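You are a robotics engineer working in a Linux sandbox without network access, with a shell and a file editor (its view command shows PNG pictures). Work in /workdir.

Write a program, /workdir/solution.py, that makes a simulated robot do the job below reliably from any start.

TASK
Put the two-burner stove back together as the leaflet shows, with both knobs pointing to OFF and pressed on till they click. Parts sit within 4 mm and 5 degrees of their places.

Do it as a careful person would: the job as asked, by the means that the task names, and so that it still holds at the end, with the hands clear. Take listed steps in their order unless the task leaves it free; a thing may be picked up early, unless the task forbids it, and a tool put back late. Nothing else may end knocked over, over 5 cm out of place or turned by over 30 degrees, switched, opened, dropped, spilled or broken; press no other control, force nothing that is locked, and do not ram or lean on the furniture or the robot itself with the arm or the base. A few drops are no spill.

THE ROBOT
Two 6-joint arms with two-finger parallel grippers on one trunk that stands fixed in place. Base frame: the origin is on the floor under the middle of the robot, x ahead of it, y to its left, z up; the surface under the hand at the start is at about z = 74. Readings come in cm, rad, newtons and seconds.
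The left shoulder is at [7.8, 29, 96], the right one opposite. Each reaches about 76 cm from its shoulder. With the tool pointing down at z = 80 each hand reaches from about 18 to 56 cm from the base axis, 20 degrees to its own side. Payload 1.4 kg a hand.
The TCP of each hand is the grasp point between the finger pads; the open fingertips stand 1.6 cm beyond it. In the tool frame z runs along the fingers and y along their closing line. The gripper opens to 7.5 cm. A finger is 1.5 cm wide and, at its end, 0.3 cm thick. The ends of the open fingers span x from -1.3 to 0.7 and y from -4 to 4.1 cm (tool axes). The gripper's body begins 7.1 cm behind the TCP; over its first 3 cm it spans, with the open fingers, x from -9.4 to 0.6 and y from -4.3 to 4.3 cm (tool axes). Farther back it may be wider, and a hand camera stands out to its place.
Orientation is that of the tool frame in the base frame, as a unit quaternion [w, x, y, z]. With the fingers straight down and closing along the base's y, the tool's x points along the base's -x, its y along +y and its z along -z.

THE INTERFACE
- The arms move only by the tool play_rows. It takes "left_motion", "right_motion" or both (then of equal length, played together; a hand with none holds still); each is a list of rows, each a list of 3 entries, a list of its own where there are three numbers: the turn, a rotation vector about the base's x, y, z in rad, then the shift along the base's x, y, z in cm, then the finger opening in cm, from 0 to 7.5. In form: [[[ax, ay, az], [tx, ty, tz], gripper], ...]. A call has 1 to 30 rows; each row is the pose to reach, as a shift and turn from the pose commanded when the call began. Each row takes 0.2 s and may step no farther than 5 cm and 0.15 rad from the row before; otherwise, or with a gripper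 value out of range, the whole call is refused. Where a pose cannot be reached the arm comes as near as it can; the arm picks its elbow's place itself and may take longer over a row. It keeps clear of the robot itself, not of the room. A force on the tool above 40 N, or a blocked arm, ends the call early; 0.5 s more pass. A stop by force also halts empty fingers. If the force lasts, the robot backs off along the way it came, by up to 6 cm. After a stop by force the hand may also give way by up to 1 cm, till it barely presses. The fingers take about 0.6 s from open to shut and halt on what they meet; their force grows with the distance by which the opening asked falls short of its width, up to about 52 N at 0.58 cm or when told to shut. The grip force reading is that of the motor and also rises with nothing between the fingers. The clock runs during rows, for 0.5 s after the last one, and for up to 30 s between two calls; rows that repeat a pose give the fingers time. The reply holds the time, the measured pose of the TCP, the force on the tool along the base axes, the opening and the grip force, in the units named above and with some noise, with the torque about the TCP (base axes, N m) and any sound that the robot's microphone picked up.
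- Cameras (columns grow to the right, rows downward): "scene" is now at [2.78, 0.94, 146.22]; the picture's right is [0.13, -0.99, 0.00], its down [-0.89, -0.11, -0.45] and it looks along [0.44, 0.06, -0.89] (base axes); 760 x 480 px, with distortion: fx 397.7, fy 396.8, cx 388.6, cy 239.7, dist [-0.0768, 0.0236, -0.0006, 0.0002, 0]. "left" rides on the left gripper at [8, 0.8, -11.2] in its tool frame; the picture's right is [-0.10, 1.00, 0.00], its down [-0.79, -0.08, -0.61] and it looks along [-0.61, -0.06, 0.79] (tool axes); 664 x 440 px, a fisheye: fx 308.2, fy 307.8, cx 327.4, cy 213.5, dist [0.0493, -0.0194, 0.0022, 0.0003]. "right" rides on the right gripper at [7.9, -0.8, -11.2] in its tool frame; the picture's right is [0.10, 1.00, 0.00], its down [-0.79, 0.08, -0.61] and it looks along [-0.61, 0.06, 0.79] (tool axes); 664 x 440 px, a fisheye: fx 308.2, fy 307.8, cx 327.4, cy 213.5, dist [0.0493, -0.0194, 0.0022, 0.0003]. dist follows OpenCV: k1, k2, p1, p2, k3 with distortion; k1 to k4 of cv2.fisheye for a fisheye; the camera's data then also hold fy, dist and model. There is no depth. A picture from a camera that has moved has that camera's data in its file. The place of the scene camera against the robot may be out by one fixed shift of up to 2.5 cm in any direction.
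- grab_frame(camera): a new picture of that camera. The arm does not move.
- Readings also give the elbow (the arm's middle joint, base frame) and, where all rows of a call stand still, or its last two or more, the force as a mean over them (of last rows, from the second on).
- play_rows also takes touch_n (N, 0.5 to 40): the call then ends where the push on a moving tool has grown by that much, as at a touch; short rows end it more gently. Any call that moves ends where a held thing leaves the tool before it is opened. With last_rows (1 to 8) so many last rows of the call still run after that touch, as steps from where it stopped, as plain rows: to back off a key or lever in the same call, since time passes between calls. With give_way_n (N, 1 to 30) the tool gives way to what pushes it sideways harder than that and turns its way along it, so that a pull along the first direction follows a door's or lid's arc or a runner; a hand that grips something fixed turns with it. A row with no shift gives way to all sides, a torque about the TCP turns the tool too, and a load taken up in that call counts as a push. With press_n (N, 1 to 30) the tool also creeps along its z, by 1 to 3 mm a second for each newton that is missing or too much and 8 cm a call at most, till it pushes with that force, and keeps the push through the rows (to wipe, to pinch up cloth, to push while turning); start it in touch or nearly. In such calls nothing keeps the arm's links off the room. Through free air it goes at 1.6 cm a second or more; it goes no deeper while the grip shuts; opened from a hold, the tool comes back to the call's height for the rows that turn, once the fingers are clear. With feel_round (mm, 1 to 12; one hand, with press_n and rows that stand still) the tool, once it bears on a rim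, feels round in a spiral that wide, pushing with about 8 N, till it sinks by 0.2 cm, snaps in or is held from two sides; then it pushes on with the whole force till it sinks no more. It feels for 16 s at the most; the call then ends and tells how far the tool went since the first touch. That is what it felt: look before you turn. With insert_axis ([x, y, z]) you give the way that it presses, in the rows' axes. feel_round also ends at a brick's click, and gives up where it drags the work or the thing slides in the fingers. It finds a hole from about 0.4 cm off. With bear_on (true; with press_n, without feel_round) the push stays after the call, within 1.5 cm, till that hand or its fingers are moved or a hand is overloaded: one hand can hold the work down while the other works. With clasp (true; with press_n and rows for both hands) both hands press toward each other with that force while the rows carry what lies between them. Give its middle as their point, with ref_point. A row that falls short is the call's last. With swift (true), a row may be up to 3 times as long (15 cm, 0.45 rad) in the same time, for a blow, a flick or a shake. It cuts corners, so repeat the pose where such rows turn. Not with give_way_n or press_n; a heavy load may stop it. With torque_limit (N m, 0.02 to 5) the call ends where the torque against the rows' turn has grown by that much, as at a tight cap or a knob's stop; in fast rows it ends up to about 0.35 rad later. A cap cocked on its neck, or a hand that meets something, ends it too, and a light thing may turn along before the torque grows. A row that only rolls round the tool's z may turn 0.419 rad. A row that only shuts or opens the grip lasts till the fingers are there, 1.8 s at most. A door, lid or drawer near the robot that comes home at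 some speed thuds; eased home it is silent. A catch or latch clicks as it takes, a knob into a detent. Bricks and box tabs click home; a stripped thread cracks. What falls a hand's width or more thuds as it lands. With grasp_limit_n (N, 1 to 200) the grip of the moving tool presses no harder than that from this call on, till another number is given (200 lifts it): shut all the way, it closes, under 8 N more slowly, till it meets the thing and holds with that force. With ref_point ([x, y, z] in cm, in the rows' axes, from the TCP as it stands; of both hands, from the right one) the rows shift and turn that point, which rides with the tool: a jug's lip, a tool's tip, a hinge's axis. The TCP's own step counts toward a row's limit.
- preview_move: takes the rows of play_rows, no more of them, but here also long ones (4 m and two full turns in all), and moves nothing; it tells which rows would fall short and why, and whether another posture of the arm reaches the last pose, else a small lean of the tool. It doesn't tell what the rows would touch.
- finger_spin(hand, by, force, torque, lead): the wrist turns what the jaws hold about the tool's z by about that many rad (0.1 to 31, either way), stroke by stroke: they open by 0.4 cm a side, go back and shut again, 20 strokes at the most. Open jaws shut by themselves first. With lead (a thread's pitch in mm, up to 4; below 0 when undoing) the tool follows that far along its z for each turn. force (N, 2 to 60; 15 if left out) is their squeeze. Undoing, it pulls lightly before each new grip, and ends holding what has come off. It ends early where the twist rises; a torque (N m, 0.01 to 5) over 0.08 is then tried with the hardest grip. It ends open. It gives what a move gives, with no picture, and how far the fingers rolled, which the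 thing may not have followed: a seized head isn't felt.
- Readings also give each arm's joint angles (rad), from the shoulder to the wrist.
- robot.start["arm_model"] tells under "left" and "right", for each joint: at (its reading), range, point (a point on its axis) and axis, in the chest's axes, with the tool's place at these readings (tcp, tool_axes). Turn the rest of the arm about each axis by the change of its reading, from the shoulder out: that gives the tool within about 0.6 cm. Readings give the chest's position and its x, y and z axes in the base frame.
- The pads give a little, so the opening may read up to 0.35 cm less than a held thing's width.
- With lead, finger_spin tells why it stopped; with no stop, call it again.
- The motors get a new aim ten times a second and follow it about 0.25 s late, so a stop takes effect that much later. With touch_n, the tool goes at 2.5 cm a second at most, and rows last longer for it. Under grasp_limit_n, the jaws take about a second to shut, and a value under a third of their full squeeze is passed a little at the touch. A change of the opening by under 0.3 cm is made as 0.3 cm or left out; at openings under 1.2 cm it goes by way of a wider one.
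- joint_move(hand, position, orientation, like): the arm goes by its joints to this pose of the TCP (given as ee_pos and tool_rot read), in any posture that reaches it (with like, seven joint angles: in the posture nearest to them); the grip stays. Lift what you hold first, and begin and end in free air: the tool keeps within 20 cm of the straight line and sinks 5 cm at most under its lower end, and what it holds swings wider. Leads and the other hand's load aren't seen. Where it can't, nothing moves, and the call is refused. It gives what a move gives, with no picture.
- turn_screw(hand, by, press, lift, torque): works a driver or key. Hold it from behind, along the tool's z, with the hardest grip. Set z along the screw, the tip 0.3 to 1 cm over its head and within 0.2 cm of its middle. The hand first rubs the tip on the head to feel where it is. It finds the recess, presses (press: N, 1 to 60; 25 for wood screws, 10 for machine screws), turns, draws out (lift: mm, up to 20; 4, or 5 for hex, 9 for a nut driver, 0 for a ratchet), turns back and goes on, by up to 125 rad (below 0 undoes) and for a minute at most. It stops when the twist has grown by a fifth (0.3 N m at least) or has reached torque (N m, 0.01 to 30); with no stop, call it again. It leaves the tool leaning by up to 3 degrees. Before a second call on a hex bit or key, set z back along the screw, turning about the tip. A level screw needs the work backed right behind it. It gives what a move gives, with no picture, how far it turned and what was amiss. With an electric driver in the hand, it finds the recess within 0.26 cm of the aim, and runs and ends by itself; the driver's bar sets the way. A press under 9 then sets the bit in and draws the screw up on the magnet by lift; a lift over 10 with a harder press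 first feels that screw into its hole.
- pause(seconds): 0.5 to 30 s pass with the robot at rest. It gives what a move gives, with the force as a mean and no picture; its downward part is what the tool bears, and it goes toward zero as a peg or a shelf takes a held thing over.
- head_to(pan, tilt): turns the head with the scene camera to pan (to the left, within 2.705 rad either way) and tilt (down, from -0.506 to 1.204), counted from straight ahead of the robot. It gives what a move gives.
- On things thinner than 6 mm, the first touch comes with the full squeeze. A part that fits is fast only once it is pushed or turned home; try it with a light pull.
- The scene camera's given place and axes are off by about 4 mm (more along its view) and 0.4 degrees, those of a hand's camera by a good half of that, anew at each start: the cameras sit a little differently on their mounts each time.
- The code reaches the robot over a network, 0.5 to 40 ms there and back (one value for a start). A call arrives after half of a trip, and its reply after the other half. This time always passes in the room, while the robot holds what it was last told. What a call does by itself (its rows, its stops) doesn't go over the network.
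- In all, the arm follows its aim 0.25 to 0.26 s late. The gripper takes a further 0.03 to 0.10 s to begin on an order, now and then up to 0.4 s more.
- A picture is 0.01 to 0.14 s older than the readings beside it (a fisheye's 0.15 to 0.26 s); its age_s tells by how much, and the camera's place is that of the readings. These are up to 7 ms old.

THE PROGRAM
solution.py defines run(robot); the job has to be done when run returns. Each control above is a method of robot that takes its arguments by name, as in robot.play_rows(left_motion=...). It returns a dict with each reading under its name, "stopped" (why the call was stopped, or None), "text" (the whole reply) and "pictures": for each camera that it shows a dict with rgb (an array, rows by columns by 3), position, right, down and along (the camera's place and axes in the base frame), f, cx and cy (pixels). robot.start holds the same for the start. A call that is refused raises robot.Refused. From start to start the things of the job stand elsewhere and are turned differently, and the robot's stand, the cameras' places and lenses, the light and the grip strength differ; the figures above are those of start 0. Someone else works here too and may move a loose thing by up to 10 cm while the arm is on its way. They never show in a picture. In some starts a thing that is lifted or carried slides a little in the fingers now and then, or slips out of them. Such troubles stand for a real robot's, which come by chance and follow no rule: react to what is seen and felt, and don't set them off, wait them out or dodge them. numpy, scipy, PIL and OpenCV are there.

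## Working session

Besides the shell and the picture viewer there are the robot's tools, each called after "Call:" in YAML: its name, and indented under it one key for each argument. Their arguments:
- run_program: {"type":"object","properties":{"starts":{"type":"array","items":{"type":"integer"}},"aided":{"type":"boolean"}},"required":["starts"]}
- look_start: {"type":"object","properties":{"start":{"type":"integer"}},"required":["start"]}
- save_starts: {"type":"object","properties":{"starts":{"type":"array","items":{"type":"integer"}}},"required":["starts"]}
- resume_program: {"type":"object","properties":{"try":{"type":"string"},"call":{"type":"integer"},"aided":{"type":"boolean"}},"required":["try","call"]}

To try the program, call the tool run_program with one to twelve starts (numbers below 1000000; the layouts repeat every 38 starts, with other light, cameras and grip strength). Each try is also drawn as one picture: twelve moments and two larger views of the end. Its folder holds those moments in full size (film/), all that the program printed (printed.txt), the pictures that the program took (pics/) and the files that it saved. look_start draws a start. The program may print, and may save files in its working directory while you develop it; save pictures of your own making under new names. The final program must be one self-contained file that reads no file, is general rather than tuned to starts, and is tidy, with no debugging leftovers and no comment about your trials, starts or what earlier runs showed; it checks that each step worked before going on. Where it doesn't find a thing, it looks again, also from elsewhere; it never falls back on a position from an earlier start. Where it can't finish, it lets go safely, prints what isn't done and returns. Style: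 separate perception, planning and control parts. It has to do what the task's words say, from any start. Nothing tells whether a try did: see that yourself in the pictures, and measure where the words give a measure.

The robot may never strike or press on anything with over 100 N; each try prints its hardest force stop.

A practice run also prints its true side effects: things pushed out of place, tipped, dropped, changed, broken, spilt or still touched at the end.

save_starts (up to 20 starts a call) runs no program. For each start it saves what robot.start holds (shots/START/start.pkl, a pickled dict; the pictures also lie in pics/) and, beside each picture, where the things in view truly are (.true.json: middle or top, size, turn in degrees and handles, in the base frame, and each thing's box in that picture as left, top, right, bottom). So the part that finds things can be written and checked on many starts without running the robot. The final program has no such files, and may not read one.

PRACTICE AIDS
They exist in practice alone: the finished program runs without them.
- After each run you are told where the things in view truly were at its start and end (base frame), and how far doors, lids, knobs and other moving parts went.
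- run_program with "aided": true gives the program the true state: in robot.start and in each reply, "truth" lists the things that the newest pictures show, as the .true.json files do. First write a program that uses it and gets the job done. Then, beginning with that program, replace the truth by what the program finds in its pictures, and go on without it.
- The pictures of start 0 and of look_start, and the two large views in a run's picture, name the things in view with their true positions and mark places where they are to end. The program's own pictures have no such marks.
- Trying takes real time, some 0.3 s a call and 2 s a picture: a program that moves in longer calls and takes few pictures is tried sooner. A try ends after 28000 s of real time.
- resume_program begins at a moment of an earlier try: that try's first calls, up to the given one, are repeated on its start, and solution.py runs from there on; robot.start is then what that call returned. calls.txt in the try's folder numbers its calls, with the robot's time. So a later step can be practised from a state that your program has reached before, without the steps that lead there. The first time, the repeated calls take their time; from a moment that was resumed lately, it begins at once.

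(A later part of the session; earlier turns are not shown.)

```bash
cd /workdir/dev; cat src/2_perception.py
```

```text
# ======================================================================================
# Perception
# ======================================================================================

GAMMA = 2.2
HELD_RIM_BIAS = 0.13        # seen from above between the fingers, a socket shows this much too far off
LEAST_SCORE = {PAN: 0.45, SUPPORT: 0.6, KNOB: 0.5, CAP["left"]: 0.5, CAP["right"]: 0.5}


def sample(image, pixels):
    u, v = pixels[..., 0].astype(np.float32), pixels[..., 1].astype(np.float32)
    return cv2.remap(image, u, v, cv2.INTER_LINEAR, borderMode=cv2.BORDER_REPLICATE)


class View:
    """One picture with its lens and the camera's pose."""

    def __init__(self, picture):
        rgb = picture["rgb"].astype(np.float32)
        self.image = cv2.GaussianBlur(rgb, (0, 0), 0.7)
        self.light = cv2.GaussianBlur(255 * (rgb / 255) ** GAMMA, (0, 0), 0.6)
        self.focal = np.array([picture["f"], picture.get("fy", picture["f"])])
        self.centre = np.array([picture["cx"], picture["cy"]])
        self.distortion = np.array(picture.get("dist", np.zeros(5)), float)
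        self.fisheye = picture.get("model") == "fisheye"
        axes = np.array([picture["right"], picture["down"], picture["along"]], float).T
        self.camera = pose(picture["position"], Rotation.from_matrix(axes).as_matrix())
        self.usable = np.zeros(rgb.shape[:2], np.uint8)
        self.usable[3:-3, 3:-3] = 1
        if self.fisheye:
            v, u = np.indices(self.usable.shape)
            self.usable[np.hypot(u - self.centre[0], v - self.centre[1]) > 1.07 * self.focal[0]] = 0

    @property
    def eye(self):
        return self.camera[:3, 3]

    def project(self, points):
        x, y, z = np.moveaxis((points - self.eye) @ self.camera[:3, :3], -1, 0)
        k = self.distortion
        if self.fisheye:
            radius = np.hypot(x, y) + 1e-9
            angle = np.arctan2(radius, z)
            scale = angle * np.polyval(np.r_[k[3::-1], 1], np.minimum(angle ** 2, 2.5)) / radius
            return np.stack([x * scale, y * scale], -1) * self.focal + self.centre
        x, y = x / np.maximum(z, 1e-3), y / np.maximum(z, 1e-3)
        square = np.minimum(x * x + y * y, 2.5)
        scale = np.polyval([k[4], k[1], k[0], 1], square) + 2 * (k[2] * y + k[3] * x)
        return np.stack([x * scale + k[3] * square, y * scale + k[2] * square], -1) * self.focal + self.centre

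    def shows(self, pixels):
        u, v = np.moveaxis(np.clip(np.round(pixels), 0, np.array(self.usable.shape[::-1]) - 1).astype(int), -1, 0)
        return self.usable[v, u] > 0

    def leave_out(self, corners, margin=4):
        """Ignore the part of the picture that a convex body covers."""
        rim = np.vstack([corners + (np.roll(corners, 1, 0) - corners) * share for share in (0, 0.33, 0.66)])
        hull = cv2.convexHull(self.project(rim).round().astype(np.int32))
        cv2.fillConvexPoly(self.usable, hull, 0)
        cv2.polylines(self.usable, [hull], True, 0, 2 * margin + 1)


@dataclass
class Sighting:
    pose: np.ndarray
    score: float = 0.0          # share of the visible outline that lies on edges in the picture
    seen: float = 0.0           # share of the outline that is visible
    covariance: np.ndarray = None
    shading: float = 0.0        # the score of those edges alone whose darker side is known

    def merit(self):
        return self.score * min(1, 2 * self.seen)


def visible_outline(view, frame, bodies, blockers):
    """The visible outline of bodies, given as (shape, pose in frame), and its share of the whole."""
    placed = [(shape, frame @ local) for shape, local in bodies]
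    pieces, total = [], 0.0
    for index, (shape, place) in enumerate(placed):
        rows = shape.outline(carried(inv(place), view.eye))
        points = carried(place, rows[:, :3])
        keep = view.shows(view.project(points))
        for other, other_place in placed[:index] + placed[index + 1:] + list(blockers):
            local, eye = carried(inv(other_place), points), carried(inv(other_place), view.eye)
            for solid in other.solids[:1] if other is STOVE else other.solids:
                keep &= ~solid.hides(local, eye, 0.1)
        local = bodies[index][1]
        total += rows[:, 10].sum()
        pieces.append(np.c_[carried(local, rows[:, :3]), rows[:, 3:6] @ local[:3, :3].T,
                            rows[:, 6:9] @ local[:3, :3].T, rows[:, 9:]][keep])
    rows = np.vstack(pieces)
    return rows, rows[:, 10].sum() / total


def edges_near(view, rows, frame, reach):
    """Along each row's normal in the picture: where edges lie (px) and how clear they are."""
    pixels = view.project(carried(frame, rows[:, :3]))
    tangent = view.project(carried(frame, rows[:, :3] + 0.02 * rows[:, 3:6])) - pixels
    tangent /= norm(tangent, axis=1, keepdims=True) + 1e-9
    outward = view.project(carried(frame, rows[:, :3] + 0.02 * rows[:, 6:9])) - pixels
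    normal = tangent[:, ::-1] * (1, -1)
    normal *= np.where((outward * normal).sum(1) < 0, -1, 1)[:, None]
    steps = np.arange(-reach - 3, reach + 4.0)
    across = pixels[:, None] + steps[:, None] * normal[:, None]
    profile = np.mean([sample(view.light, across + s * tangent[:, None]) for s in (-1, 0, 1)], axis=0)
    slope = (profile[:, 2:] - profile[:, :-2]) / 2
    size = np.sqrt((slope ** 2).mean(2))
    before, here, after = size[:, :-2], size[:, 1:-1], size[:, 2:]
    peak = (here >= before) & (here > after) & (slope[:, 1:-1].sum(2) * rows[:, 9, None] >= 0)
    offset = steps[2:-2] + np.where(peak, 0.5 * (before - after) / np.minimum(before - 2 * here + after, -1e-6), 0)
    grey = (profile[:, 2:-2].mean(2) / 255 + 1e-4) ** (1 / GAMMA)
    contrast = here / (GAMMA * grey ** (GAMMA - 1)) / (7.6 * grey + 1.5)
    return pixels, normal, offset, np.where(peak & (contrast > 0.5), contrast ** 2 / (1 + contrast ** 2), 0)


def fit(view, bodies, guess, doubt, blockers=(), pivot=None, reaches=(8, 5, 3, 2, 2), start=None):
    """Move rigidly joined bodies from a guessed pose till their outline lies on the picture's edges.

    doubt is the guess's covariance: three turns about the pivot, then three shifts.
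    """
    pivot = guess[:3, 3] if pivot is None else pivot
    prior, frame = inv(doubt), guess if start is None else start
    step = np.r_[turn_of(frame @ inv(guess)), carried(frame @ inv(guess), pivot) - pivot]
    for reach in reaches:
        rows, seen = visible_outline(view, frame, bodies, blockers)
        if len(rows) < 10:
            return Sighting(guess)
        origin, normal, offset, clarity = edges_near(view, rows, frame, reach)
        for width in reach * np.array([0.6, 0.45, 0.35]):
            points = carried(frame, rows[:, :3])
            pixels = view.project(points)
            by_shift = np.stack([((view.project(points + 0.01 * axis) - pixels) * normal).sum(1) / 0.01
                                 for axis in np.eye(3)], 1)
            jacobian = np.c_[np.cross(points - pivot - step[3:], by_shift), by_shift]
            misses = offset - ((pixels - origin) * normal).sum(1)[:, None]
            matches = clarity * np.exp(-0.5 * (misses / width) ** 2)
            best = np.arange(len(rows)), matches.argmax(1)
            weight = matches[best] * rows[:, 10]
            weighted = jacobian.T * weight / (2 * width) ** 2
            information = weighted @ jacobian + prior
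            step = step + np.linalg.solve(information, weighted @ misses[best] - prior @ step)
            frame = pose(pivot + step[3:], turn(step[:3])) @ pose(-pivot) @ guess
    shaded = rows[:, 9] != 0
    return Sighting(frame, weight.sum() / rows[:, 10].sum(), seen, inv(information), weight[shaded].sum() / max(shaded.sum(), 1))


def fit_from_around(view, bodies, guess, doubt, blockers=(), pivot=None, enough=0.7, sizes=(1,)):
    """Like fit, but also from starts to each side of the guess, unless one is good enough."""
    pivot = guess[:3, 3] if pivot is None else pivot
    best, steps = Sighting(guess), np.linalg.cholesky(doubt).T
    for step in np.vstack([np.zeros(6)] + [sign * size * steps for size in sizes for sign in (1, -1)]):
        start = pose(pivot + step[3:], turn(step[:3])) @ pose(-pivot) @ guess
        sighting = fit(view, bodies, start, doubt, blockers, pivot, (12, 8, 5, 3, 2, 2))
        best = max(best, sighting, key=lambda option: option.score)
        if best.score > enough:
            break
    return fit(view, bodies, guess, doubt, blockers, pivot, (2, 2), best.pose) if best.score else best


def spread(lean, yaw, shift, rise):
    """A covariance from how far a pose may be out, in degrees and cm."""
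    return np.diag([lean * DEG, lean * DEG, yaw * DEG, shift, shift, rise]) ** 2


def alone(shape):
    return [(shape, np.eye(4))]


class TopView:
    """The picture laid onto level planes over a patch of the table, for a search by templates."""

    def __init__(self, view, centre, half, cell):
        self.view, self.cell, self.planes = view, cell, {}
        self.layer = 0.2 if view.fisheye else 0.7       # a low camera needs the planes closer together
        self.grid = np.stack(np.meshgrid(*(c + np.arange(-h, h, cell) for c, h in zip(centre, half)),
                                         indexing="ij"), -1)

    def edges(self, height):
        """Edge direction, as cosine and sine of the doubled angle, weighted by clarity."""
        if height not in self.planes:
            pixels = self.view.project(np.dstack([self.grid, np.full(self.grid.shape[:2], height)]))
            top = sample(self.view.image, pixels)
            dx, dy = cv2.Sobel(top, -1, 0, 1) / 8, cv2.Sobel(top, -1, 1, 0) / 8
            usable = cv2.erode(self.view.shows(pixels).astype(np.uint8), np.ones((3, 3), np.uint8))
            scale = usable / ((dx * dx + dy * dy).mean(2) + (0.03 * top.mean(2) + 1.5) ** 2)
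            self.planes[height] = (dx * dx - dy * dy).mean(2) * scale, (2 * dx * dy).mean(2) * scale
        return self.planes[height]

    def match(self, rows, floor, yaw):
        """How well the level edges among the rows match with their origin at each cell."""
        rows = rows[np.abs(rows[:, 5]) < 0.5]
        rotation, layers = turn(UP * yaw), np.round((floor + rows[:, 2]) / self.layer)
        cells = np.round((rows[:, :3] @ rotation.T)[:, :2] / self.cell).astype(int)
        tangent = rows[:, 3:6] @ rotation.T
        angle, size, score = 2 * np.arctan2(tangent[:, 0], -tangent[:, 1]), np.abs(cells).max(0), 0
        for layer in np.unique(layers):
            share = rows[:, 10] * (layers == layer) / rows[:, 10].sum()
            for plane, wave in zip(self.edges(self.layer * layer), (np.cos, np.sin)):
                kernel = np.zeros(2 * size + 1, np.float32)
                np.add.at(kernel, tuple((cells + size).T), wave(angle) * share)
                score = score + cv2.filter2D(plane, -1, kernel, borderType=cv2.BORDER_CONSTANT)
        return score

    def candidates(self, shape, floor, yaws, count):
        """The upright poses of a shape that match best, as (match, pose)."""
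        rows = shape.outline(UP * 100)
        scores = np.array([self.match(rows, floor, yaw) for yaw in yaws])
        best, found, clear = scores.max(0), [], int(1.5 / self.cell)
        for _ in range(count):
            i, j = np.unravel_index(best.argmax(), best.shape)
            found.append((best[i, j], upright(np.r_[self.grid[i, j], floor], yaws[scores[:, i, j].argmax()])))
            cv2.circle(best, (int(j), int(i)), clear, -1, -1)
        return found


def surface_colour(view, shape, frame):
    """The middling colour of a round part's top, or None if too little of it shows."""
    height = {PAN: 0.1, KNOB: 0.72}.get(shape, shape.height - 0.2)
    pixels = view.project(carried(frame, np.vstack([circle(height, shape.radius * share) for share in (0.5, 0.7)])[:, :3]))
    pixels = pixels[view.shows(pixels)]
    return np.median(sample(view.image, pixels[None])[0], axis=0) + 1 if len(pixels) > 5 else None


def colour_mismatch(view, shape, frame, grey=None):
    """How unlike its kind a small part's colour is; grey is a drip pan's colour to the same camera."""
    if shape in (PAN, SUPPORT):
        return 0.0
    colour = surface_colour(view, shape, frame)
    if colour is None or ((colour[0] - colour[2]) / colour.sum() > 0.14) != (shape.colour is BRASS):
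        return 2.0
    if grey is None:
        return 0.0
    miss = np.log(colour / grey / shape.colour)
    return norm(miss - miss.mean()) * (0.4 if shape.colour is BRASS else 1) + max(abs(miss.mean()) - 0.25, 0)


def trial_yaws(shape):
    return np.arange(0, shape.period, (4 if shape is SUPPORT else 15) * DEG) if shape.period else np.zeros(1)


def find_stove_from_hand(view, expected):
    """The stove in a hand camera's picture while that camera's pose may be out by several degrees."""
    given, found = view.camera, []
    for lean in product((-3 * DEG, 0, 3 * DEG), repeat=2):
        view.camera = nudged(given, np.r_[lean, 0, 0, 0, 0])
        top = TopView(view, expected[:2, 3], STOVE.HALF + 9, 0.3)
        yaws = yaw_of(expected) + np.arange(-6, 7, 1.5) * DEG
        found += [(match, given @ inv(view.camera) @ guess) for match, guess in top.candidates(STOVE, expected[2, 3], yaws, 1)]
    view.camera = given
    found.sort(key=lambda candidate: -candidate[0])
    return max((fit(view, alone(STOVE), guess, spread(3, 2, 1, 2), reaches=(14, 10, 7, 5, 3, 2, 2))
                for _, guess in found[:5]), key=lambda sighting: sighting.score)


def find_stove_from_above(view):
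    """The stove in the scene camera's picture."""
    top = TopView(view, (45, 0), (40, 50), 0.35)
    found = [candidate for height in (78, 80, 82)
             for candidate in top.candidates(STOVE, height, np.arange(-16, 17, 2) * DEG, 2)]
    found.sort(key=lambda candidate: -candidate[0])
    return max((fit(view, alone(STOVE), guess, spread(0.4, 2, 1, 2)) for _, guess in found[:3]),
               key=lambda sighting: sighting.score)


def find_leaflet(view, stove):
    stand = raised(stove, LEAFLET.STAND - STOVE.HEIGHT)
    guesses = [stand @ upright((x, y, 0), yaw * DEG) for x, y, yaw in product(range(15, 28, 2), (-3, 3), (-6, 0, 6))]
    return max((fit(view, alone(LEAFLET), guess, spread(0.1, 3, 2, 0.1), [(STOVE, stove)], reaches=(12, 6, 3, 2))
                for guess in guesses), key=lambda sighting: sighting.score).pose


def find_trays(view, stove):
    """The poses of the trays that show to either side of the stove."""
    for sign in SIDE.values():
        top = TopView(view, stove[:2, 3] + (3, 43 * sign), (34, 30), 0.35)
        guesses = top.candidates(TRAY, stove[2, 3] - STOVE.HEIGHT, np.arange(-16, 17, 2) * DEG, 2)
        tray = max((fit(view, alone(TRAY), guess, spread(0.2, 3, 1, 0.1), [(STOVE, stove)]) for _, guess in guesses),
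                   key=Sighting.merit)
        if tray.score > 0.5:
            yield levelled(tray.pose)


@dataclass(eq=False)
class Part:
    name: str
    shape: object
    side: str                   # of the burner or stem that it belongs to
    seat: np.ndarray            # its place in the stove's frame
    plunge: float               # how far it sinks into or round what takes it
    base: "Part" = None         # the part that it rests on
    pose: np.ndarray = None     # where it was last seen; None if unknown or in a hand
    home: bool = False          # it was felt or heard to go all the way down at its seat
    seated: bool = False        # and was seen to stay there
    upset: bool = False         # something went wrong with it, so it may lie either way up


def parts_in_order():
    """The twelve parts, step by step as the leaflet shows them."""
    stacks = []
    for side, size in (("left", "large"), ("right", "small")):
        def on_burner(height):
            return pose(np.r_[STOVE.BURNER[side], height])
        cup = Part(f"{size} burner cup", CUP[side], side, on_burner(0.23), 0.95)
        ring = Part(f"{size} flame ring", RING[side], side, on_burner(1.67), 0.6, cup)
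        stacks.append([Part(f"{side} drip pan", PAN, side, on_burner(0), 1.2), cup, ring,
                       Part(f"{size} burner cap", CAP[side], side, on_burner(2.85), 0.45, ring),
                       Part(f"{side} pan support", SUPPORT, side, on_burner(0), 1.2),
                       Part(f"{side} knob", KNOB, side, pose(np.r_[STOVE.STEM[side], 0.18]), 1.2)])
    return [part for step in zip(*stacks) for part in step]


@dataclass
class World:
    """What is known of the table, in the frame of the scene camera's first picture, levelled."""
    stove: np.ndarray
    fixtures: list = field(default_factory=list)        # (shape, pose) of trays and leaflet
    parts: list = field(default_factory=parts_in_order)
    misses: list = field(default_factory=list)          # (shape, pose) that a close look didn't bear out
    grey: np.ndarray = None                             # a drip pan's colour to the scene camera, off the stove

    def floor_at(self, point):
        """The height of the stove's top, a tray's floor or the table under a point."""
        def covers(shape, frame):
            return (np.abs(carried(inv(frame), np.r_[point[:2], 0])[:2]) < shape.HALF).all()
        if covers(STOVE, self.stove):
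            return self.stove[2, 3]
        on_tray = any(covers(shape, frame) for shape, frame in self.fixtures if shape is TRAY)
        return self.stove[2, 3] - STOVE.HEIGHT + TRAY.FLOOR * on_tray

    def on_burner(self, frame):
        return any(apart(self.stove @ pose(np.r_[burner, 0]), frame) < 2.5 for burner in STOVE.BURNER.values())

    def things(self, without=None):
        return [(STOVE, self.stove)] + [(part.shape, part.pose) for part in self.parts
                                        if part.pose is not None and part is not without]

    def assembly(self, without=None):
        """The stove and what sits on it, in the stove's frame."""
        return alone(STOVE) + [(part.shape, inv(self.stove) @ part.pose) for part in self.parts
                               if part.seated and part is not without]

    def move_stove(self, frame):
        for part in self.parts:
            if part.seated:
                part.pose = frame @ inv(self.stove) @ part.pose
        self.stove = frame

    def place_for(self, part):
        """Where a part is to go, in the stove's frame: midway between its seat and what it rests on."""
        place = part.seat.copy()
        if part.base is not None:
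            place[:2, 3] += 0.6 * (inv(self.stove) @ part.base.pose - part.base.seat)[:2, 3]
        return place

    def rivals(self, part, frame):
        """The other parts that are believed to be where this one shows."""
        return [other for other in self.parts if other.pose is not None and other is not part
                and apart(other.pose, frame) < (1.0 if other.seated and other.shape is not part.shape else 3.0)]

    def has_seated_along(self, eye, point):
        """Whether the line of sight to a point passes through the middle of a seated part's top."""
        sight = (point - eye) / norm(point - eye)
        return any(norm(np.cross(carried(part.pose, UP * part.shape.height) - eye, sight)) < 0.6
                   for part in self.parts if part.seated and isinstance(part.shape, (Socket, Cap)))

    def is_free_for(self, part, frame, beyond_doubt=False):
        """Whether a sighting could be this part, rather than a print on the leaflet or another thing."""
        for shape, place in self.fixtures:
            x, y, _ = carried(inv(place), frame[:3, 3])
            if shape is LEAFLET and x > 0 and abs(y) < LEAFLET.HALF + 0.2 * x:
                return False
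        return all(beyond_doubt and not other.seated for other in self.rivals(part, frame))


def spots_in(view, top, world, parts, last):
    """The places where any of the parts may show in a scene picture, each as {shape: (worth, pose)}."""
    floors = (world.stove[2, 3] - STOVE.HEIGHT + TRAY.FLOOR, world.stove[2, 3])
    spots = []
    for shape in dict.fromkeys(part.shape for part in parts):
        known = [last[part] for part in parts if part.shape is shape and part in last]
        guesses = [guess for floor in floors for _, guess in top.candidates(shape, floor, trial_yaws(shape), 12)
                   if abs(world.floor_at(guess[:3, 3]) - floor) < 1 and not world.on_burner(guess)]
        for guess in known + [guess for guess in guesses if world.is_free_for(parts[0], guess)]:
            sighting = fit(view, alone(shape), guess, spread(2, 8, 0.4, 0.2), reaches=(3, 2, 2))
            worth = (sighting.score - LEAST_SCORE.get(shape, 0.3)
                     + 0.08 * any(apart(frame, sighting.pose) < 1.5 for frame in known)
                     - 0.2 * sum(other is shape and apart(frame, sighting.pose) < 2 for other, frame in world.misses)
                     - 0.5 * colour_mismatch(view, shape, sighting.pose, world.grey))
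            if worth > 0:
                spot = next((spot for spot in spots for _, frame in spot.values()
                             if apart(frame, sighting.pose) < max(shape.radius, 3)), None)
                if spot is None:
                    spots.append(spot := {})
                if worth > spot.get(shape, (0,))[0]:
                    spot[shape] = worth, sighting.pose
    return spots


def survey(view, world, wanted):
    """Look for the wanted parts in a scene picture. One that doesn't show elsewhere keeps its last pose."""
    top = TopView(view, world.stove[:2, 3] + (6, 0), (44, 78), 0.2)
    last = {part: part.pose for part in wanted if part.pose is not None}
    for part in wanted:
        part.pose = None
    for group in ([PAN], [SUPPORT], [*RING.values(), *CAP.values(), *CUP.values(), KNOB]):
        parts = [part for part in wanted if part.shape in group]
        spots = spots_in(view, top, world, parts, last)
        worths = np.zeros((len(parts), len(spots)))
        for (i, part), (j, spot) in product(enumerate(parts), enumerate(spots)):
            if part.shape in spot:
                worth, frame = spot[part.shape]
                worths[i, j] = 1 + worth - 1e-4 * apart(last.get(part, world.stove @ part.seat), frame)
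        for i, j in zip(*linear_sum_assignment(worths, maximize=True)):
            if worths[i, j] > 0:
                frame = spots[j][parts[i].shape][1]
                note("survey", parts[i].name, frame[:2, 3], worths[i, j] - 1, np.sort(worths[i])[::-1][:4] - 1)
                parts[i].pose = upright(np.r_[frame[:2, 3], world.floor_at(frame[:3, 3])], yaw_of(frame))
        if world.grey is None:
            greys = [surface_colour(view, PAN, part.pose) for part in parts if part.shape is PAN and part.pose is not None]
            world.grey = np.mean(greys, axis=0) if greys and all(grey is not None for grey in greys) else None
    for part, frame in last.items():
        if part.pose is None or apart(part.pose, frame) < 1.5:
            part.pose = frame


def as_it_lies(frame):
    """A part's pose, levelled unless it clearly leans."""
    return frame if lean_of(frame) > 4.5 * DEG else levelled(frame)


def find_part(view, world, part, around, half=13):
    """A part's pose within half of a point in a hand camera's picture, or None. Notes which way up it lies."""
    shapes = {part.shape, OTHER_WAY_UP.get(part.shape, part.shape)} if part.upset else {part.shape}
    found = {shape: seen for shape in shapes if (seen := search(view, world, part, shape, around, half)) is not None}
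    if not found:
        return None
    part.shape = min(found, key=lambda shape: norm(found[shape][:3, 3] - around) - 2 * isinstance(shape, Overturned))
    seen = found[part.shape]
    if norm(seen[:3, 3] - around) > 1.2:
        for other in world.rivals(part, seen):
            other.pose = None
    return as_it_lies(seen)


def search(view, world, part, shape, around, half):
    """The pose in which a shape shows that could be this part, or None."""
    blockers = world.things(without=part)
    top, table = TopView(view, around[:2], np.full(2, half + shape.radius), 0.15), world.stove[2, 3] - STOVE.HEIGHT
    near, everywhere = around[2] + np.array([0, 0.7, -0.6]), table + np.array([0.3, 1.5, 6.2, 7.2, 8.2])
    last = upright(around) if part.pose is None else part.pose
    leaning = [last] + [nudged(levelled(last), np.r_[axis * 20 * DEG, 0.5 * UP]) for axis in (AHEAD, -AHEAD, ACROSS, -ACROSS)]
    for floors, lean, starts in ((near, 4, []), (near, 15, leaning), (everywhere, 4, [])):
        doubt = spread(lean, 8, 0.6, 0.5)
        guesses = [guess for floor in floors for _, guess in top.candidates(shape, floor, trial_yaws(shape), 3)]
        sightings = [fit(view, alone(shape), guess, doubt, blockers) for guess in guesses]
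        sightings += [fit(view, alone(shape), start, doubt, blockers, reaches=(16, 12, 8, 5, 3, 2, 2)) for start in starts]
        for sighting in sorted(sightings, key=Sighting.merit, reverse=True)[:4]:
            sighting = fit_from_around(view, alone(shape), sighting.pose, doubt, blockers, enough=0.55)
            point = sighting.pose[:3, 3]
            note("  candidate", part.name, type(shape).__name__, point, sighting.score, sighting.seen, lean_of(sighting.pose) / DEG, sighting.shading)
            edge_on = sighting.pose[:3, 2] @ (view.eye - point) < 0.25 * norm(view.eye - point)
            if convincing(view, shape, sighting) and not edge_on and -1.2 < point[2] - world.floor_at(point) < 4.5:
                if norm(point - around) < 1.2 or (
                        sighting.merit() > LEAST_SCORE.get(shape, 0.45) + 0.13
                        and world.is_free_for(part, sighting.pose, beyond_doubt=sighting.score > 0.7)
                        and not world.has_seated_along(view.eye, carried(sighting.pose, UP * shape.height))):
                    return sighting.pose
    return None


def convincing(view, shape, sighting):
    return (sighting.score > LEAST_SCORE.get(shape, 0.45) and sighting.seen > 0.3
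            and (sighting.shading > 0.5 or not isinstance(shape, Overturned))
            and colour_mismatch(view, shape, sighting.pose) < 0.5)


def follow_part(view, shape, expected, doubt, blockers=(), pivot=None):
    """A part close to where it is expected; None if it isn't there."""
    sighting = fit_from_around(view, alone(shape), expected, doubt, blockers, pivot, sizes=(1, 2))
    note("  follow", type(shape).__name__, gap(expected, sighting.pose) * KK, sighting.score, sighting.seen)
    return sighting.pose if convincing(view, shape, sighting) else None


def follow_held(view, shape, expected, doubt, tool):
    """A part in the fingers; None if it doesn't show."""
    sight = (expected[:3, 3] - view.eye) / norm(expected[:3, 3] - view.eye)
    bias = pose(np.r_[sight[:2] / norm(sight[:2]), 0] * -sight[2] * HELD_RIM_BIAS * isinstance(shape, Socket))
    seen = follow_part(view, shape, bias @ expected, doubt, pivot=tool[:3, 3])
    return None if seen is None else inv(bias) @ seen


def see_seated(view, world, part):
    """A part's pose if a hand camera's picture agrees with its being in its seat, else None."""
    seat = world.stove @ part.seat
    seen = follow_part(view, part.shape, seat, spread(3, 3, 0.3, 0.05), world.things(without=part))
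    if seen is None:
        return None
    miss = gap(seat, seen)
    note("  seat", part.name, miss * KK)
    askew = part.shape.period and abs(miss[2]) > 4 * DEG
    return seen if norm(miss[3:5]) < 0.38 and norm(miss[:2]) < 4.5 * DEG and not askew else None


def shows_in_place(view, world, part):
    """Whether a scene picture shows a part where it is known to be."""
    sighting = fit(view, alone(part.shape), part.pose, spread(2, 3, 0.3, 0.05), world.things(without=part), reaches=(3, 2, 2))
    note("  final", part.name, sighting.score, sighting.seen, gap(part.pose, sighting.pose) * KK)
    return sighting.score > 0.3 and apart(sighting.pose, part.pose) < 0.6
```

```bash
cd /workdir/dev; cat src/3_arm.py src/4_plan.py
```

```text
# ======================================================================================
# Planning: the arm
# ======================================================================================

SHOULDER_OFFSET, UPPER_ARM, FOREARM, ELBOW_BEND, WRIST, HAND, HAND_OFFSET = 2.0, 26.4, 25.22, 0.2406, 7.4, 16.65, 4.35
LEAST_BEND = 0.32           # a straighter elbow adds hardly any reach and upsets the force reading
JOINT_LOW = np.array([-2.583, -1.536, ELBOW_BEND + LEAST_BEND, -1.536, 0.035, -2.059])
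JOINT_HIGH = np.array([2.583, 2.059, 3.054, 1.536, 3.107, 2.059])
CONCESSIONS = sorted(product(np.arange(14) * 0.05, np.arange(-30, 31) * 0.5), key=lambda way: 40 * way[0] + abs(way[1]))


def arm_base(hand):
    return np.array([6.0, 30.0 * SIDE[hand], 96.0])


def bearing(hand, point):
    offset = point[:2] - arm_base(hand)[:2]
    return np.arctan2(offset[1], offset[0])


def tool_rotation(yaw, tilt=0.0, roll=0.0):
    """Fingers down, then tilted forward about their closing line, then yawed; roll is about the fingers."""
    return turn(UP * yaw) @ turn(-ACROSS * tilt) @ np.diag([-1.0, 1, -1]) @ turn(UP * roll)


def solve_arm(hand, tool):
    """The joint angles for a tool pose, and each joint's axis and a point on it."""
    x, z = tool[:3, 0], tool[:3, 2]
    wrist = tool[:3, 3] - HAND * z - HAND_OFFSET * x
    swing = bearing(hand, wrist)
    out, normal = np.array([np.cos(swing), np.sin(swing), 0]), np.array([-np.sin(swing), np.cos(swing), 0])
    pitch = np.arctan2(z @ out, z[2]) % (2 * np.pi)
    link = out * np.sin(pitch) + UP * np.cos(pitch)
    shoulder, forearm_end = arm_base(hand) + SHOULDER_OFFSET * out, wrist - WRIST * link
    span = forearm_end - shoulder
    bend = np.arccos(np.clip((span @ span - UPPER_ARM ** 2 - FOREARM ** 2) / (2 * UPPER_ARM * FOREARM), -1, 1))
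    lift = np.arctan2(span @ out, span[2]) - np.arctan2(FOREARM * np.sin(bend), UPPER_ARM + FOREARM * np.cos(bend))
    elbow, hinge = shoulder + UPPER_ARM * (out * np.sin(lift) + UP * np.cos(lift)), np.cross(normal, link)
    angles = np.array([swing, lift, bend + ELBOW_BEND, pitch - lift - bend - ELBOW_BEND,
                       np.pi / 2 + np.arcsin(np.clip(z @ normal, -1, 1)),
                       np.arctan2(x @ np.cross(z, hinge), x @ hinge)])
    return (angles, np.array([UP, normal, normal, normal, -hinge, z]),
            np.array([arm_base(hand), shoulder, elbow, forearm_end, wrist, wrist]))


def joint_margin(hand, tool):
    """How far the joint nearest to its limit is from it; not above 0 where the pose is out of reach."""
    angles = solve_arm(hand, tool)[0]
    return min((angles - JOINT_LOW).min(), (JOINT_HIGH - angles).min())


def within_reach(hand, tool):
    """A pose shifted along the arm and tipped outward as little as keeps the joints off their limits."""
    outward = turn(UP * bearing(hand, tool[:3, 3])) @ AHEAD
    options = (nudged(tool, np.r_[np.cross(outward, UP) * tip, outward * shift]) for tip, shift in CONCESSIONS)
    return next((option for option in options if joint_margin(hand, option) > 0.08), tool)


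def weight_torques(axes, points, tool):
    """Roughly what the arm's own weight puts on each joint, in N m."""
    loads = [(points[2], 1.2, 2), (points[3], 1.0, 3), (points[4], 0.4, 5), (carried(tool, -10 * UP), 0.9, 6)]
    return sum(0.0981 * mass * (axes * np.cross(UP, place - points)).sum(1) * (np.arange(6) < joints)
               for place, mass, joints in loads)


class Calibration:
    """Relates the pose that an arm reads to the pose where its tool truly is, by a Kalman filter.

    The unknowns are six joint offsets, how far each joint gives under load, a turn and a shift of
    the tool on the wrist, the same against the room, and the same near the newest sighting only.
    """
    PRIOR = np.r_[np.array([0.55, 0.2, 0.3, 2.5, 1.7, 2.6]) * DEG, np.array([0.01, 0.01, 0.03, 0.07, 0.14, 0.01]) * DEG,
                  np.repeat([0.15 * DEG, 0.15, 0.5 * DEG, 1.1, 0.2 * DEG, 0.12], 3)]
    USUAL_GIVE = np.array([0, 0.05, 0, 0.5, 0.41, 0]) * DEG
    USUAL_TORQUES = np.array([0, 9.65, 4.97, -0.38, 0, 0])

    def __init__(self, hand):
        self.hand, self.sighted_at = hand, np.eye(4)
        self.errors, self.covariance = np.r_[np.zeros(6), self.USUAL_GIVE, np.zeros(18)], np.diag(self.PRIOR ** 2)

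    def influence(self, reading):
        _, axes, points = solve_arm(self.hand, reading)
        joints = np.c_[axes, np.cross(axes, reading[:3, 3] - points)].T
        return np.c_[joints, joints * (weight_torques(axes, points, reading) - self.USUAL_TORQUES),
                     np.kron(np.eye(2), reading[:3, :3]), np.eye(6), np.eye(6)]

    def lasting(self, reading):
        """For each unknown, the share of it that still holds at this reading."""
        step = gap(self.sighted_at, reading)
        return np.r_[np.ones(24), np.full(6, 0.96 * np.exp(-(norm(step[:3]) / 0.7) ** 2 - (norm(step[3:]) / 22) ** 2))]

    @property
    def base(self):
        """The robot's base frame in the room."""
        return pose(self.errors[21:24])

    def error_at(self, reading):
        return self.influence(reading) @ (self.lasting(reading) * self.errors)

    def covariance_at(self, reading):
        lasting = self.lasting(reading)
        return np.outer(lasting, lasting) * self.covariance + np.diag((1 - lasting ** 2) * self.PRIOR ** 2)

    def true_pose(self, reading):
        return nudged(reading, self.error_at(reading))

    def doubt(self, reading):
        """The covariance of true_pose."""
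        influence = self.influence(reading)
        return influence @ self.covariance_at(reading) @ influence.T

    def reading_for(self, true):
        reading = true
        for _ in range(3):
            reading = nudged(true, -self.error_at(reading))
        return reading

    def learn(self, reading, true, doubt_left):
        """Take in a pose that was fitted to a picture, beginning with true_pose and its doubt."""
        covariance, doubt = self.covariance_at(reading), self.doubt(reading)
        gain = covariance @ self.influence(reading).T @ inv(doubt)
        self.errors = self.lasting(reading) * self.errors + gain @ (gap(reading, true) - self.error_at(reading))
        self.covariance, self.sighted_at = covariance - gain @ (doubt - doubt_left) @ gain.T, reading


# ======================================================================================
# Planning: grasps, routes and paths
# ======================================================================================

TILTS = np.array([0, 8, 15, 21, 27, 32, 36, 40, 44, 48, 52, -12, -24]) * DEG
HAND_CAMERA = (8, 0, -11.2)
WRIST_MOTOR = np.vstack([circle(length, 3.4, step=1.2)[:, :3] for length in (3, 5, 7, 9.4)])
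LOOK_HEIGHT = 6.0
DETOUR = 4.0                # the cost of one more leg in a route
MEETINGS = [pose((38, 0, 100), turn(-UP * sign * 12 * DEG) @ turn(-AHEAD * sign * 90 * DEG)) for sign in SIDE.values()]


@dataclass(eq=False)
class Grasp:
    tool: np.ndarray            # the tool's pose in the part's frame
    width: float                # between the pads while they hold
    opening: float              # on the way in and out
    way_out: np.ndarray         # a shift, in the part's frame, that takes the open fingers clear
    cost: float
    play: tuple                 # how far the part may turn (degrees) and shift in the fingers, in the tool's axes
    exact: bool = True          # whether the part can be seated from this grasp
    shove: float = 0.0          # how far the fingers push the part ahead on their way in

    def doubt(self, tool):
        axes = np.kron(np.eye(2), tool[:3, :3]) * np.multiply(self.play, [DEG] * 3 + [1] * 3)
        return axes @ axes.T

    @property
    def entry(self):
        """The tool's pose as the fingers begin to shut, in the frame of the part as it lay."""
        return pose(AHEAD * self.shove) @ self.tool

    @property
    def clear(self):
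        return pose(self.way_out) @ self.tool

    @property
    def lift(self):
        """How far the lower finger raises the part as it shuts."""
        return self.tool[:3, 1] * np.sign(np.round(self.tool[2, 1], 3)) * (self.opening - self.width) / 2

    def run_up(self, frame):
        """The shift from which the fingers come up to a part that stands at frame."""
        return frame[:3, :3] @ self.way_out * 0.5

    def holds(self, width):
        return -min(0.6, self.width / 2) < width - self.width < 0.6


def pinch(shape, point, tip_height, yaw, width, opening, tilt):
    """From above: the pads meet at a point, with the fingers' lowest corner at tip_height."""
    rotation = tool_rotation(yaw, tilt)
    depth = (point[2] - tip_height - Fingers.NEAR * abs(np.sin(tilt))) / np.cos(tilt)
    return Grasp(pose(point - rotation[:, 2] * (Fingers.TIP - depth), rotation), width, opening,
                 UP * (shape.height - tip_height + 0.9), (tilt / (25 * DEG)) ** 2 + (tilt < 0),
                 (2, 5, 2, 0.3, 0.15, 0.3), tilt < 38 * DEG)


def across_band(shape, height, tip_height):
    """The terms of a pinch across a round part's whole width."""
    return (0, 0, height), tip_height, 0, 2 * shape.radius, min(2 * shape.radius + 1.6, 7.5)


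def aslant(lower_tip, slant, roll, opening):
    """The tool's pose with one finger over the other, both slanting toward the part's middle."""
    rotation, upward = tool_rotation(0, slant, roll), np.array([np.cos(slant), 0, np.sin(slant)])
    return pose(lower_tip + upward * opening / 2 - rotation[:, 2] * Fingers.TIP, rotation)


def rim_pinch(roll):
    """One finger under a drip pan's rim and the other over it."""
    tool = aslant((-6.15, 0, 0.35), 56 * DEG, roll, 1.5)
    return Grasp(tool, 0.4, 1.5, np.array([-2.4, 0, 1.15]), 0, (5, 3, 3, 0.25, 0.2, 0.25))


def wall_pinch(shape, roll, slant, shove):
    """One finger under a socket's band and the other in its recess; this reaches farthest."""
    width = (shape.radius - shape.recess_radius) * np.cos(slant) + (shape.height - shape.band_bottom) * np.sin(slant)
    lower_tip = (0.35 * np.tan(slant) - 0.2 - shape.radius, 0, shape.band_bottom - 0.35)
    way_out = np.array([-2.0, 0, (2.0 + shove) / np.tan(slant + 9 * DEG)])
    return Grasp(aslant(lower_tip, slant, roll, width + 0.8), width, width + 0.8, way_out,
                 7 * slant + 1.5 * shove, (8, 4, 4, 0.3, 0.25, 0.3), False, shove)


def touches_for(shape):
    """Ways to set the fingertips on top of a small round part, to slide it."""
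    top = shape.recess_floor if isinstance(shape, Socket) else shape.height
    return [pinch(shape, (Fingers.NEAR, 0, top), top, 0, 1.3, 1.3, tilt) for tilt in TILTS[:5]]


def grasps_for(shape):
    rolls = (np.pi / 2, -np.pi / 2)
    if shape is PAN:
        return [rim_pinch(roll) for roll in rolls]
    if shape is SUPPORT:
        ways = [((-4.1, 0, 4.75), 3.9, 0, 0.45, 2.5)]
    elif shape is KNOB:
        ways = [((0, 0, 1.6), 0.95, yaw, 1.06, 2.8) for yaw in (0, np.pi)]
    elif isinstance(shape, Overturned):
        ways = [across_band(shape, shape.band_top / 2, 0.12)]
    else:
        ways = [across_band(shape, (shape.band_bottom + shape.height) / 2 - 0.1, shape.band_bottom - 0.2)]
    grasps = [pinch(shape, *way, tilt) for way, tilt in product(ways, TILTS)]
    if isinstance(shape, Socket):
        grasps += [wall_pinch(shape, *way) for way in product(rolls, (45 * DEG, 54 * DEG), (0, 0.8, 1.5, 2.2))]
    return grasps


@cache
def gripper_points(opening, least_opening):
    """Points round the gripper, the wrist, the camera and the room that the fingers sweep, in the tool's frame."""
    depth, thickness = np.array(Fingers.THICKNESS + ((-7.0, 2.45),))[::-1].T
    points = [(x, sign * y, z)
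              for z in (*np.arange(Fingers.TIP, -1.1, -0.45), -1.7, -2.4, -3.1, -3.8, -5.4, -7.0)
              for x in np.linspace(Fingers.NEAR, Fingers.FAR - Fingers.FLARE * (Fingers.TIP - z), 3)
              for y in np.linspace(least_opening / 2, opening / 2 + np.interp(z, depth, thickness), 3) for sign in (1, -1)]
    points += product(np.linspace(-9.4, 0.6, 5), np.linspace(-4.3, 4.3, 5), (-7.1, -10.1))
    points += [point for z in (-13, -16.5, -20) for point in circle(z, 4, centre=(-HAND_OFFSET, 0), step=3)[:, :3]]
    points += [(x, y, z) for y in (-2.4, 0, 2.4)
               for x, z in ((10.1, -11.5), (9.2, -10.3), (8.3, -9.1), (5.9, -10.9), (7.7, -13.3), (3.5, -13.5))]
    return np.array(points)


def motor_points(hand, tool):
    """Points round the motor that stands out from the far side of the wrist, in the room."""
    _, axes, points = solve_arm(hand, tool)
    return carried(pose(points[4], np.c_[axes[1], np.cross(axes[4], axes[1]), axes[4]]), WRIST_MOTOR)


def underside_points(shape):
    reach = shape.radius * (1.42 if shape is SUPPORT else 1)
    return np.vstack([circle(0, reach * share, step=2)[:, :3] for share in (1, 0.6, 0.2)])


def clearance(points, obstacles):
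    """About the least distance from points to any obstacle; negative if one lies inside."""
    least, middle = np.inf, points.mean(0)
    for shape, frame in obstacles:
        if norm((frame[:3, 3] - middle)[:2]) < 1.5 * shape.radius + 22:
            local = carried(inv(frame), points)
            least = min(least, min(solid.distance(local).min() for solid in shape.solids))
    return least


def blocks_view(shape, frame, point, eye, margin):
    point, eye = carried(inv(frame), [point, eye])
    return shape.solids[0].hides(point[None], eye, margin)[0]


def yaw_choices(shape, frame):
    """The poses that a part may be taken to have because it looks the same in each."""
    step = shape.period or 15 * DEG
    return [frame @ upright((0, 0, 0), yaw) for yaw in np.arange(0, 2 * np.pi - 0.01, step)]


@dataclass
class Leg:
    """One move: a hand takes the part as it lies at source and brings it to target."""
    hand: str
    grasp: Grasp
    source: np.ndarray
    target: np.ndarray
    cost: float
    final: bool = False         # whether target is the part's seat
    sliding: bool = False       # whether the part is slid, not carried


class Planner:
    def __init__(self, world, calibrations):
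        self.world, self.calibrations = world, calibrations
        self.shunned = []       # (hand, tool pose) where something went wrong
        self.leeway = 0.0       # how much of the usual margins the newest plan gives up

    def obstacles(self, hand, without=None):
        return (self.world.things(without) + self.world.fixtures
                + [(TRUNK, self.calibrations[hand].base), (WALL, pose(self.world.stove[:3, 3]))])

    def shun(self, leg):
        self.shunned += [(leg.hand, frame @ leg.grasp.tool) for frame in (leg.source, leg.target)]

    def reach_cost(self, hand, tool, leeway=0.0):
        """Rises as the arm nears a joint's limit or twists its wrist; infinite out of reach."""
        angles = solve_arm(hand, self.calibrations[hand].reading_for(tool))[0]
        room = np.minimum(angles - JOINT_LOW, JOINT_HIGH - angles)
        if room.min() < max(0.14 - 0.12 * (self.leeway + leeway), 0.01):
            return np.inf
        return 0.25 * angles[5] ** 2 + ((np.maximum(0.5 - room, 0) / 0.3) ** 2).sum()

    def crowding_cost(self, hand, part, grasp, frame, tool, leeway=0.0):
        """Rises as the gripper nears other things while it is at a part; infinite if it meets one or can't see."""
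        points, obstacles = gripper_points(grasp.opening, grasp.width), self.obstacles(hand, part)
        placed, eye, slack = carried(tool, points), carried(tool, HAND_CAMERA), 0.25 * (self.leeway + leeway)
        beneath = [shape not in (STOVE, PAN, TRAY) and apart(place, frame) < 1 for shape, place in obstacles]
        heights = placed[:, 2] - min(self.world.floor_at(frame[:3, 3]), frame[2, 3])
        withdrawn = tool @ inv(grasp.tool) @ grasp.clear
        swept = np.vstack([placed, carried(withdrawn, points[points[:, 2] < -7]),
                           motor_points(hand, tool), motor_points(hand, withdrawn)])
        room = min(clearance(swept, [thing for thing, below in zip(obstacles, beneath) if not below]),
                   heights[points[:, 2] < -7].min() - 0.3)
        if (min(room - 0.1, heights.min() + 0.1, clearance(placed, compress(obstacles, beneath))) < -slack
                or blocks_view(TRUNK, self.calibrations[hand].base, frame[:3, 3], eye + 5 * UP, 1.5 - slack)
                or blocks_view(STOVE, self.world.stove, frame[:3, 3] + UP, eye + 2 * UP, -slack)):
            return np.inf
        return (max(1.0 - room, 0) / 0.5) ** 2

    def best_stance(self, hand, part, grasp, frame, taking):
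        """The cheapest way to hold a part that stands at frame with this grasp, as (cost, part's pose)."""
        grip, best = grasp.entry if taking else grasp.tool, (np.inf, None)
        options = [(self.reach_cost(hand, choice @ grip), choice) for choice in yaw_choices(part.shape, frame)]
        for cost, choice in sorted(options, key=lambda option: option[0]):
            if cost >= best[0]:
                break
            tool = choice @ grip
            cost += self.crowding_cost(hand, part, grasp, frame, tool)
            cost += min(self.reach_cost(hand, raised(tool, 3)) / 4, 3)
            cost += sum(2.0 for other, before in self.shunned
                        if other == hand and norm(gap(before, tool) / np.repeat([0.3, 3], 3)) < 1)
            best = min(best, (cost, choice), key=lambda option: option[0])
        return best

    def best_leg(self, part, grasps, source, target, final, stances):
        def stance(hand, grasp, frame, taking):
            key = hand, grasp, frame.tobytes(), taking
            if key not in stances:
                stances[key] = self.best_stance(hand, part, grasp, frame, taking)
            return stances[key]
        best = Leg(None, None, None, None, np.inf, final)
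        for hand, grasp in product(SIDE, grasps):
            if grasp.cost < best.cost and (grasp.exact or not final):
                taking, start = stance(hand, grasp, source, True)
                if grasp.cost + taking < best.cost:
                    setting, end = stance(hand, grasp, target, False)
                    if grasp.cost + taking + setting < best.cost:
                        best = Leg(hand, grasp, start, end, grasp.cost + taking + setting, final)
        return best

    def resting_places(self, part):
        """Free places on the stove's top where a part can be set down and taken anew."""
        spots = [(-2, 0), (4, 0), (-9, 12), (-9, -12), (-9, 18), (-9, -18)]
        places = [self.world.stove @ upright((x, y, 0), yaw) for x, y in spots
                  for yaw in (np.arange(4) * np.pi / 2 if part.shape is KNOB else [0])]
        return [place for place in places
                if clearance(carried(raised(place, 0.5), underside_points(part.shape)), self.world.things(part)) > 0.4]

    def best_route(self, part, source):
        """The cheapest way to carry a part from source to its seat, as (cost, first leg)."""
        grasps, stances, goal = grasps_for(part.shape), {}, self.world.stove @ self.world.place_for(part)
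        if isinstance(part.shape, Overturned):
            best = min((self.best_leg(part, grasps, source, place, False, stances) for place in MEETINGS), key=lambda leg: leg.cost)
            return best.cost, best
        best = self.best_leg(part, grasps, source, goal, True, stances)
        total = best.cost
        for place in self.resting_places(part) if total > DETOUR else []:
            first = self.best_leg(part, grasps, source, place, False, stances)
            if first.cost + DETOUR < total:
                cost = first.cost + DETOUR + self.best_leg(part, grasps, place, goal, True, stances).cost
                if cost < total:
                    best, total = first, cost
        return total, best

    def taking_over(self, hand, part, offered):
        """How a hand takes an overturned part from the other hand and stands it on the stove; None if it can't."""
        shape = OTHER_WAY_UP[part.shape]
        grasp = pinch(shape, *across_band(shape, shape.band_bottom, 0), 0)
        grasp.opening = 7.5
        sources = [offered @ upright(UP * shape.height, yaw) @ pose(rotation=turn(AHEAD * np.pi)) for yaw in (np.pi / 2, -np.pi / 2)]
        source = min(sources, key=lambda frame: self.reach_cost(hand, frame @ grasp.tool, leeway=1))
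        cost, target = min((self.best_stance(hand, part, grasp, place, False) for place in self.resting_places(part)),
                           key=lambda option: option[0], default=(np.inf, None))
        return Leg(hand, grasp, source, target, cost) if cost < np.inf else None

    def best_slide(self, part):
        """The cheapest way to slide a hemmed-in part toward where there is most room."""
        shifts = [pose(turn(UP * heading) @ (3 * AHEAD)) for heading in np.arange(0, 360, 20) * DEG]
        rim = carried(part.pose, circle(0.5, part.shape.radius)[:, :3])
        shift = max(shifts, key=lambda shift: clearance(carried(shift, rim), self.obstacles(part.side, part)))
        best = Leg(None, None, None, None, np.inf)
        for hand, touch in product(SIDE, touches_for(part.shape)):
            cost, source = self.best_stance(hand, part, touch, part.pose, True)
            if cost < best.cost:
                end = shift @ source @ touch.tool
                cost += touch.cost + self.reach_cost(hand, end) + self.crowding_cost(hand, part, touch, shift @ source, end)
                best = min(best, Leg(hand, touch, source, shift @ source, cost, sliding=True), key=lambda leg: leg.cost)
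        return best

    def next_leg(self, part):
        """The first move of the cheapest route to the part's seat, or None if there is no route."""
        for leeway in (0.0, 0.6, 1.2):
            self.leeway = leeway
            total, best = self.best_route(part, part.pose)
            if total > DETOUR and part.shape in OTHER_WAY_UP:
                slide = self.best_slide(part)
                if slide.cost + DETOUR < total and slide.cost + DETOUR + self.best_route(part, slide.target)[0] < total:
                    return slide
            if total < np.inf:
                return best
        return None

    def still_suits(self, leg, part):
        """Whether a leg can take its part from where a closer look has shown it."""
        step, grasp = gap(leg.source, part.pose), leg.grasp
        entry, run_up = part.pose @ grasp.entry, pose(grasp.run_up(part.pose)) @ part.pose @ grasp.clear
        return (norm(step[3:5]) < 1.0 and abs(step[5]) < 1.5 and norm(step[:2]) < 7 * DEG and abs(step[2]) < 15 * DEG
                and all(self.reach_cost(leg.hand, tool, leeway=1) < np.inf for tool in (entry, run_up))
                and self.crowding_cost(leg.hand, part, grasp, part.pose, entry, leeway=1) < np.inf)

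    def path(self, hand, start, end, points):
        """Poses, as the arm reads them, from start to end and as low as is safe; None if there are none."""
        obstacles, calibration = self.obstacles(hand), self.calibrations[hand]
        start, end = calibration.reading_for(start), calibration.reading_for(end)
        best, most_room = None, 0.0
        for height in np.arange(min(start[2, 3], end[2, 3]), 105, 1.5):
            up, across, down = arch(hand, start, end, height)
            room = min(clearance(np.vstack([carried(tool, points), motor_points(hand, tool)]), obstacles)
                       for tool in map(calibration.true_pose, across))
            if room > most_room:
                best, most_room = up + across + down, room
            if room > 1.5:
                break
        return best


def arch(hand, start, end, height):
    """Poses up from start to a height, across, and down to end, all within reach."""
    first, last = (raised(tool, max(height - tool[2, 3], 0)) for tool in (start, end))
    up = [raised(start, rise) for rise in np.arange(2, height - start[2, 3] - 0.5, 2)]
    down = [raised(end, rise) for rise in np.arange(0, height - end[2, 3] - 0.5, 2)[::-1]]
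    return [[within_reach(hand, tool) for tool in stretch] for stretch in (up, sweep(hand, first, last), down or [end])]


def sweep(hand, start, end):
    """Poses from start to end along an arc round the arm's base, with the arm drawn in early and put out late."""
    def coordinates(tool):
        swing, offset = bearing(hand, tool[:3, 3]), tool[:3, 3] - arm_base(hand)
        upended = tool[:3, :3] @ tool_rotation(0).T
        yaw = yaw_of(upended)
        return np.r_[swing, norm(offset[:2]), offset[2], wrapped(yaw - swing), turn_of(turn(-UP * yaw) @ upended)]
    first, last = coordinates(start), coordinates(end)
    count = int(max(norm(gap(start, end)[3:]) / 2.5, np.abs(last - first)[3:].max() / 0.15)) + 2
    stations, share = np.linspace(first, last, count), np.linspace(0, 1, count)
    stations[:, 1] -= 0.7 * abs(last[1] - first[1]) * share * (1 - share)
    return [pose(arm_base(hand) + (radius * np.cos(swing), radius * np.sin(swing), height),
                 turn(UP * (swing + yaw)) @ turn(lean) @ tool_rotation(0))
            for swing, radius, height, yaw, *lean in stations]
```

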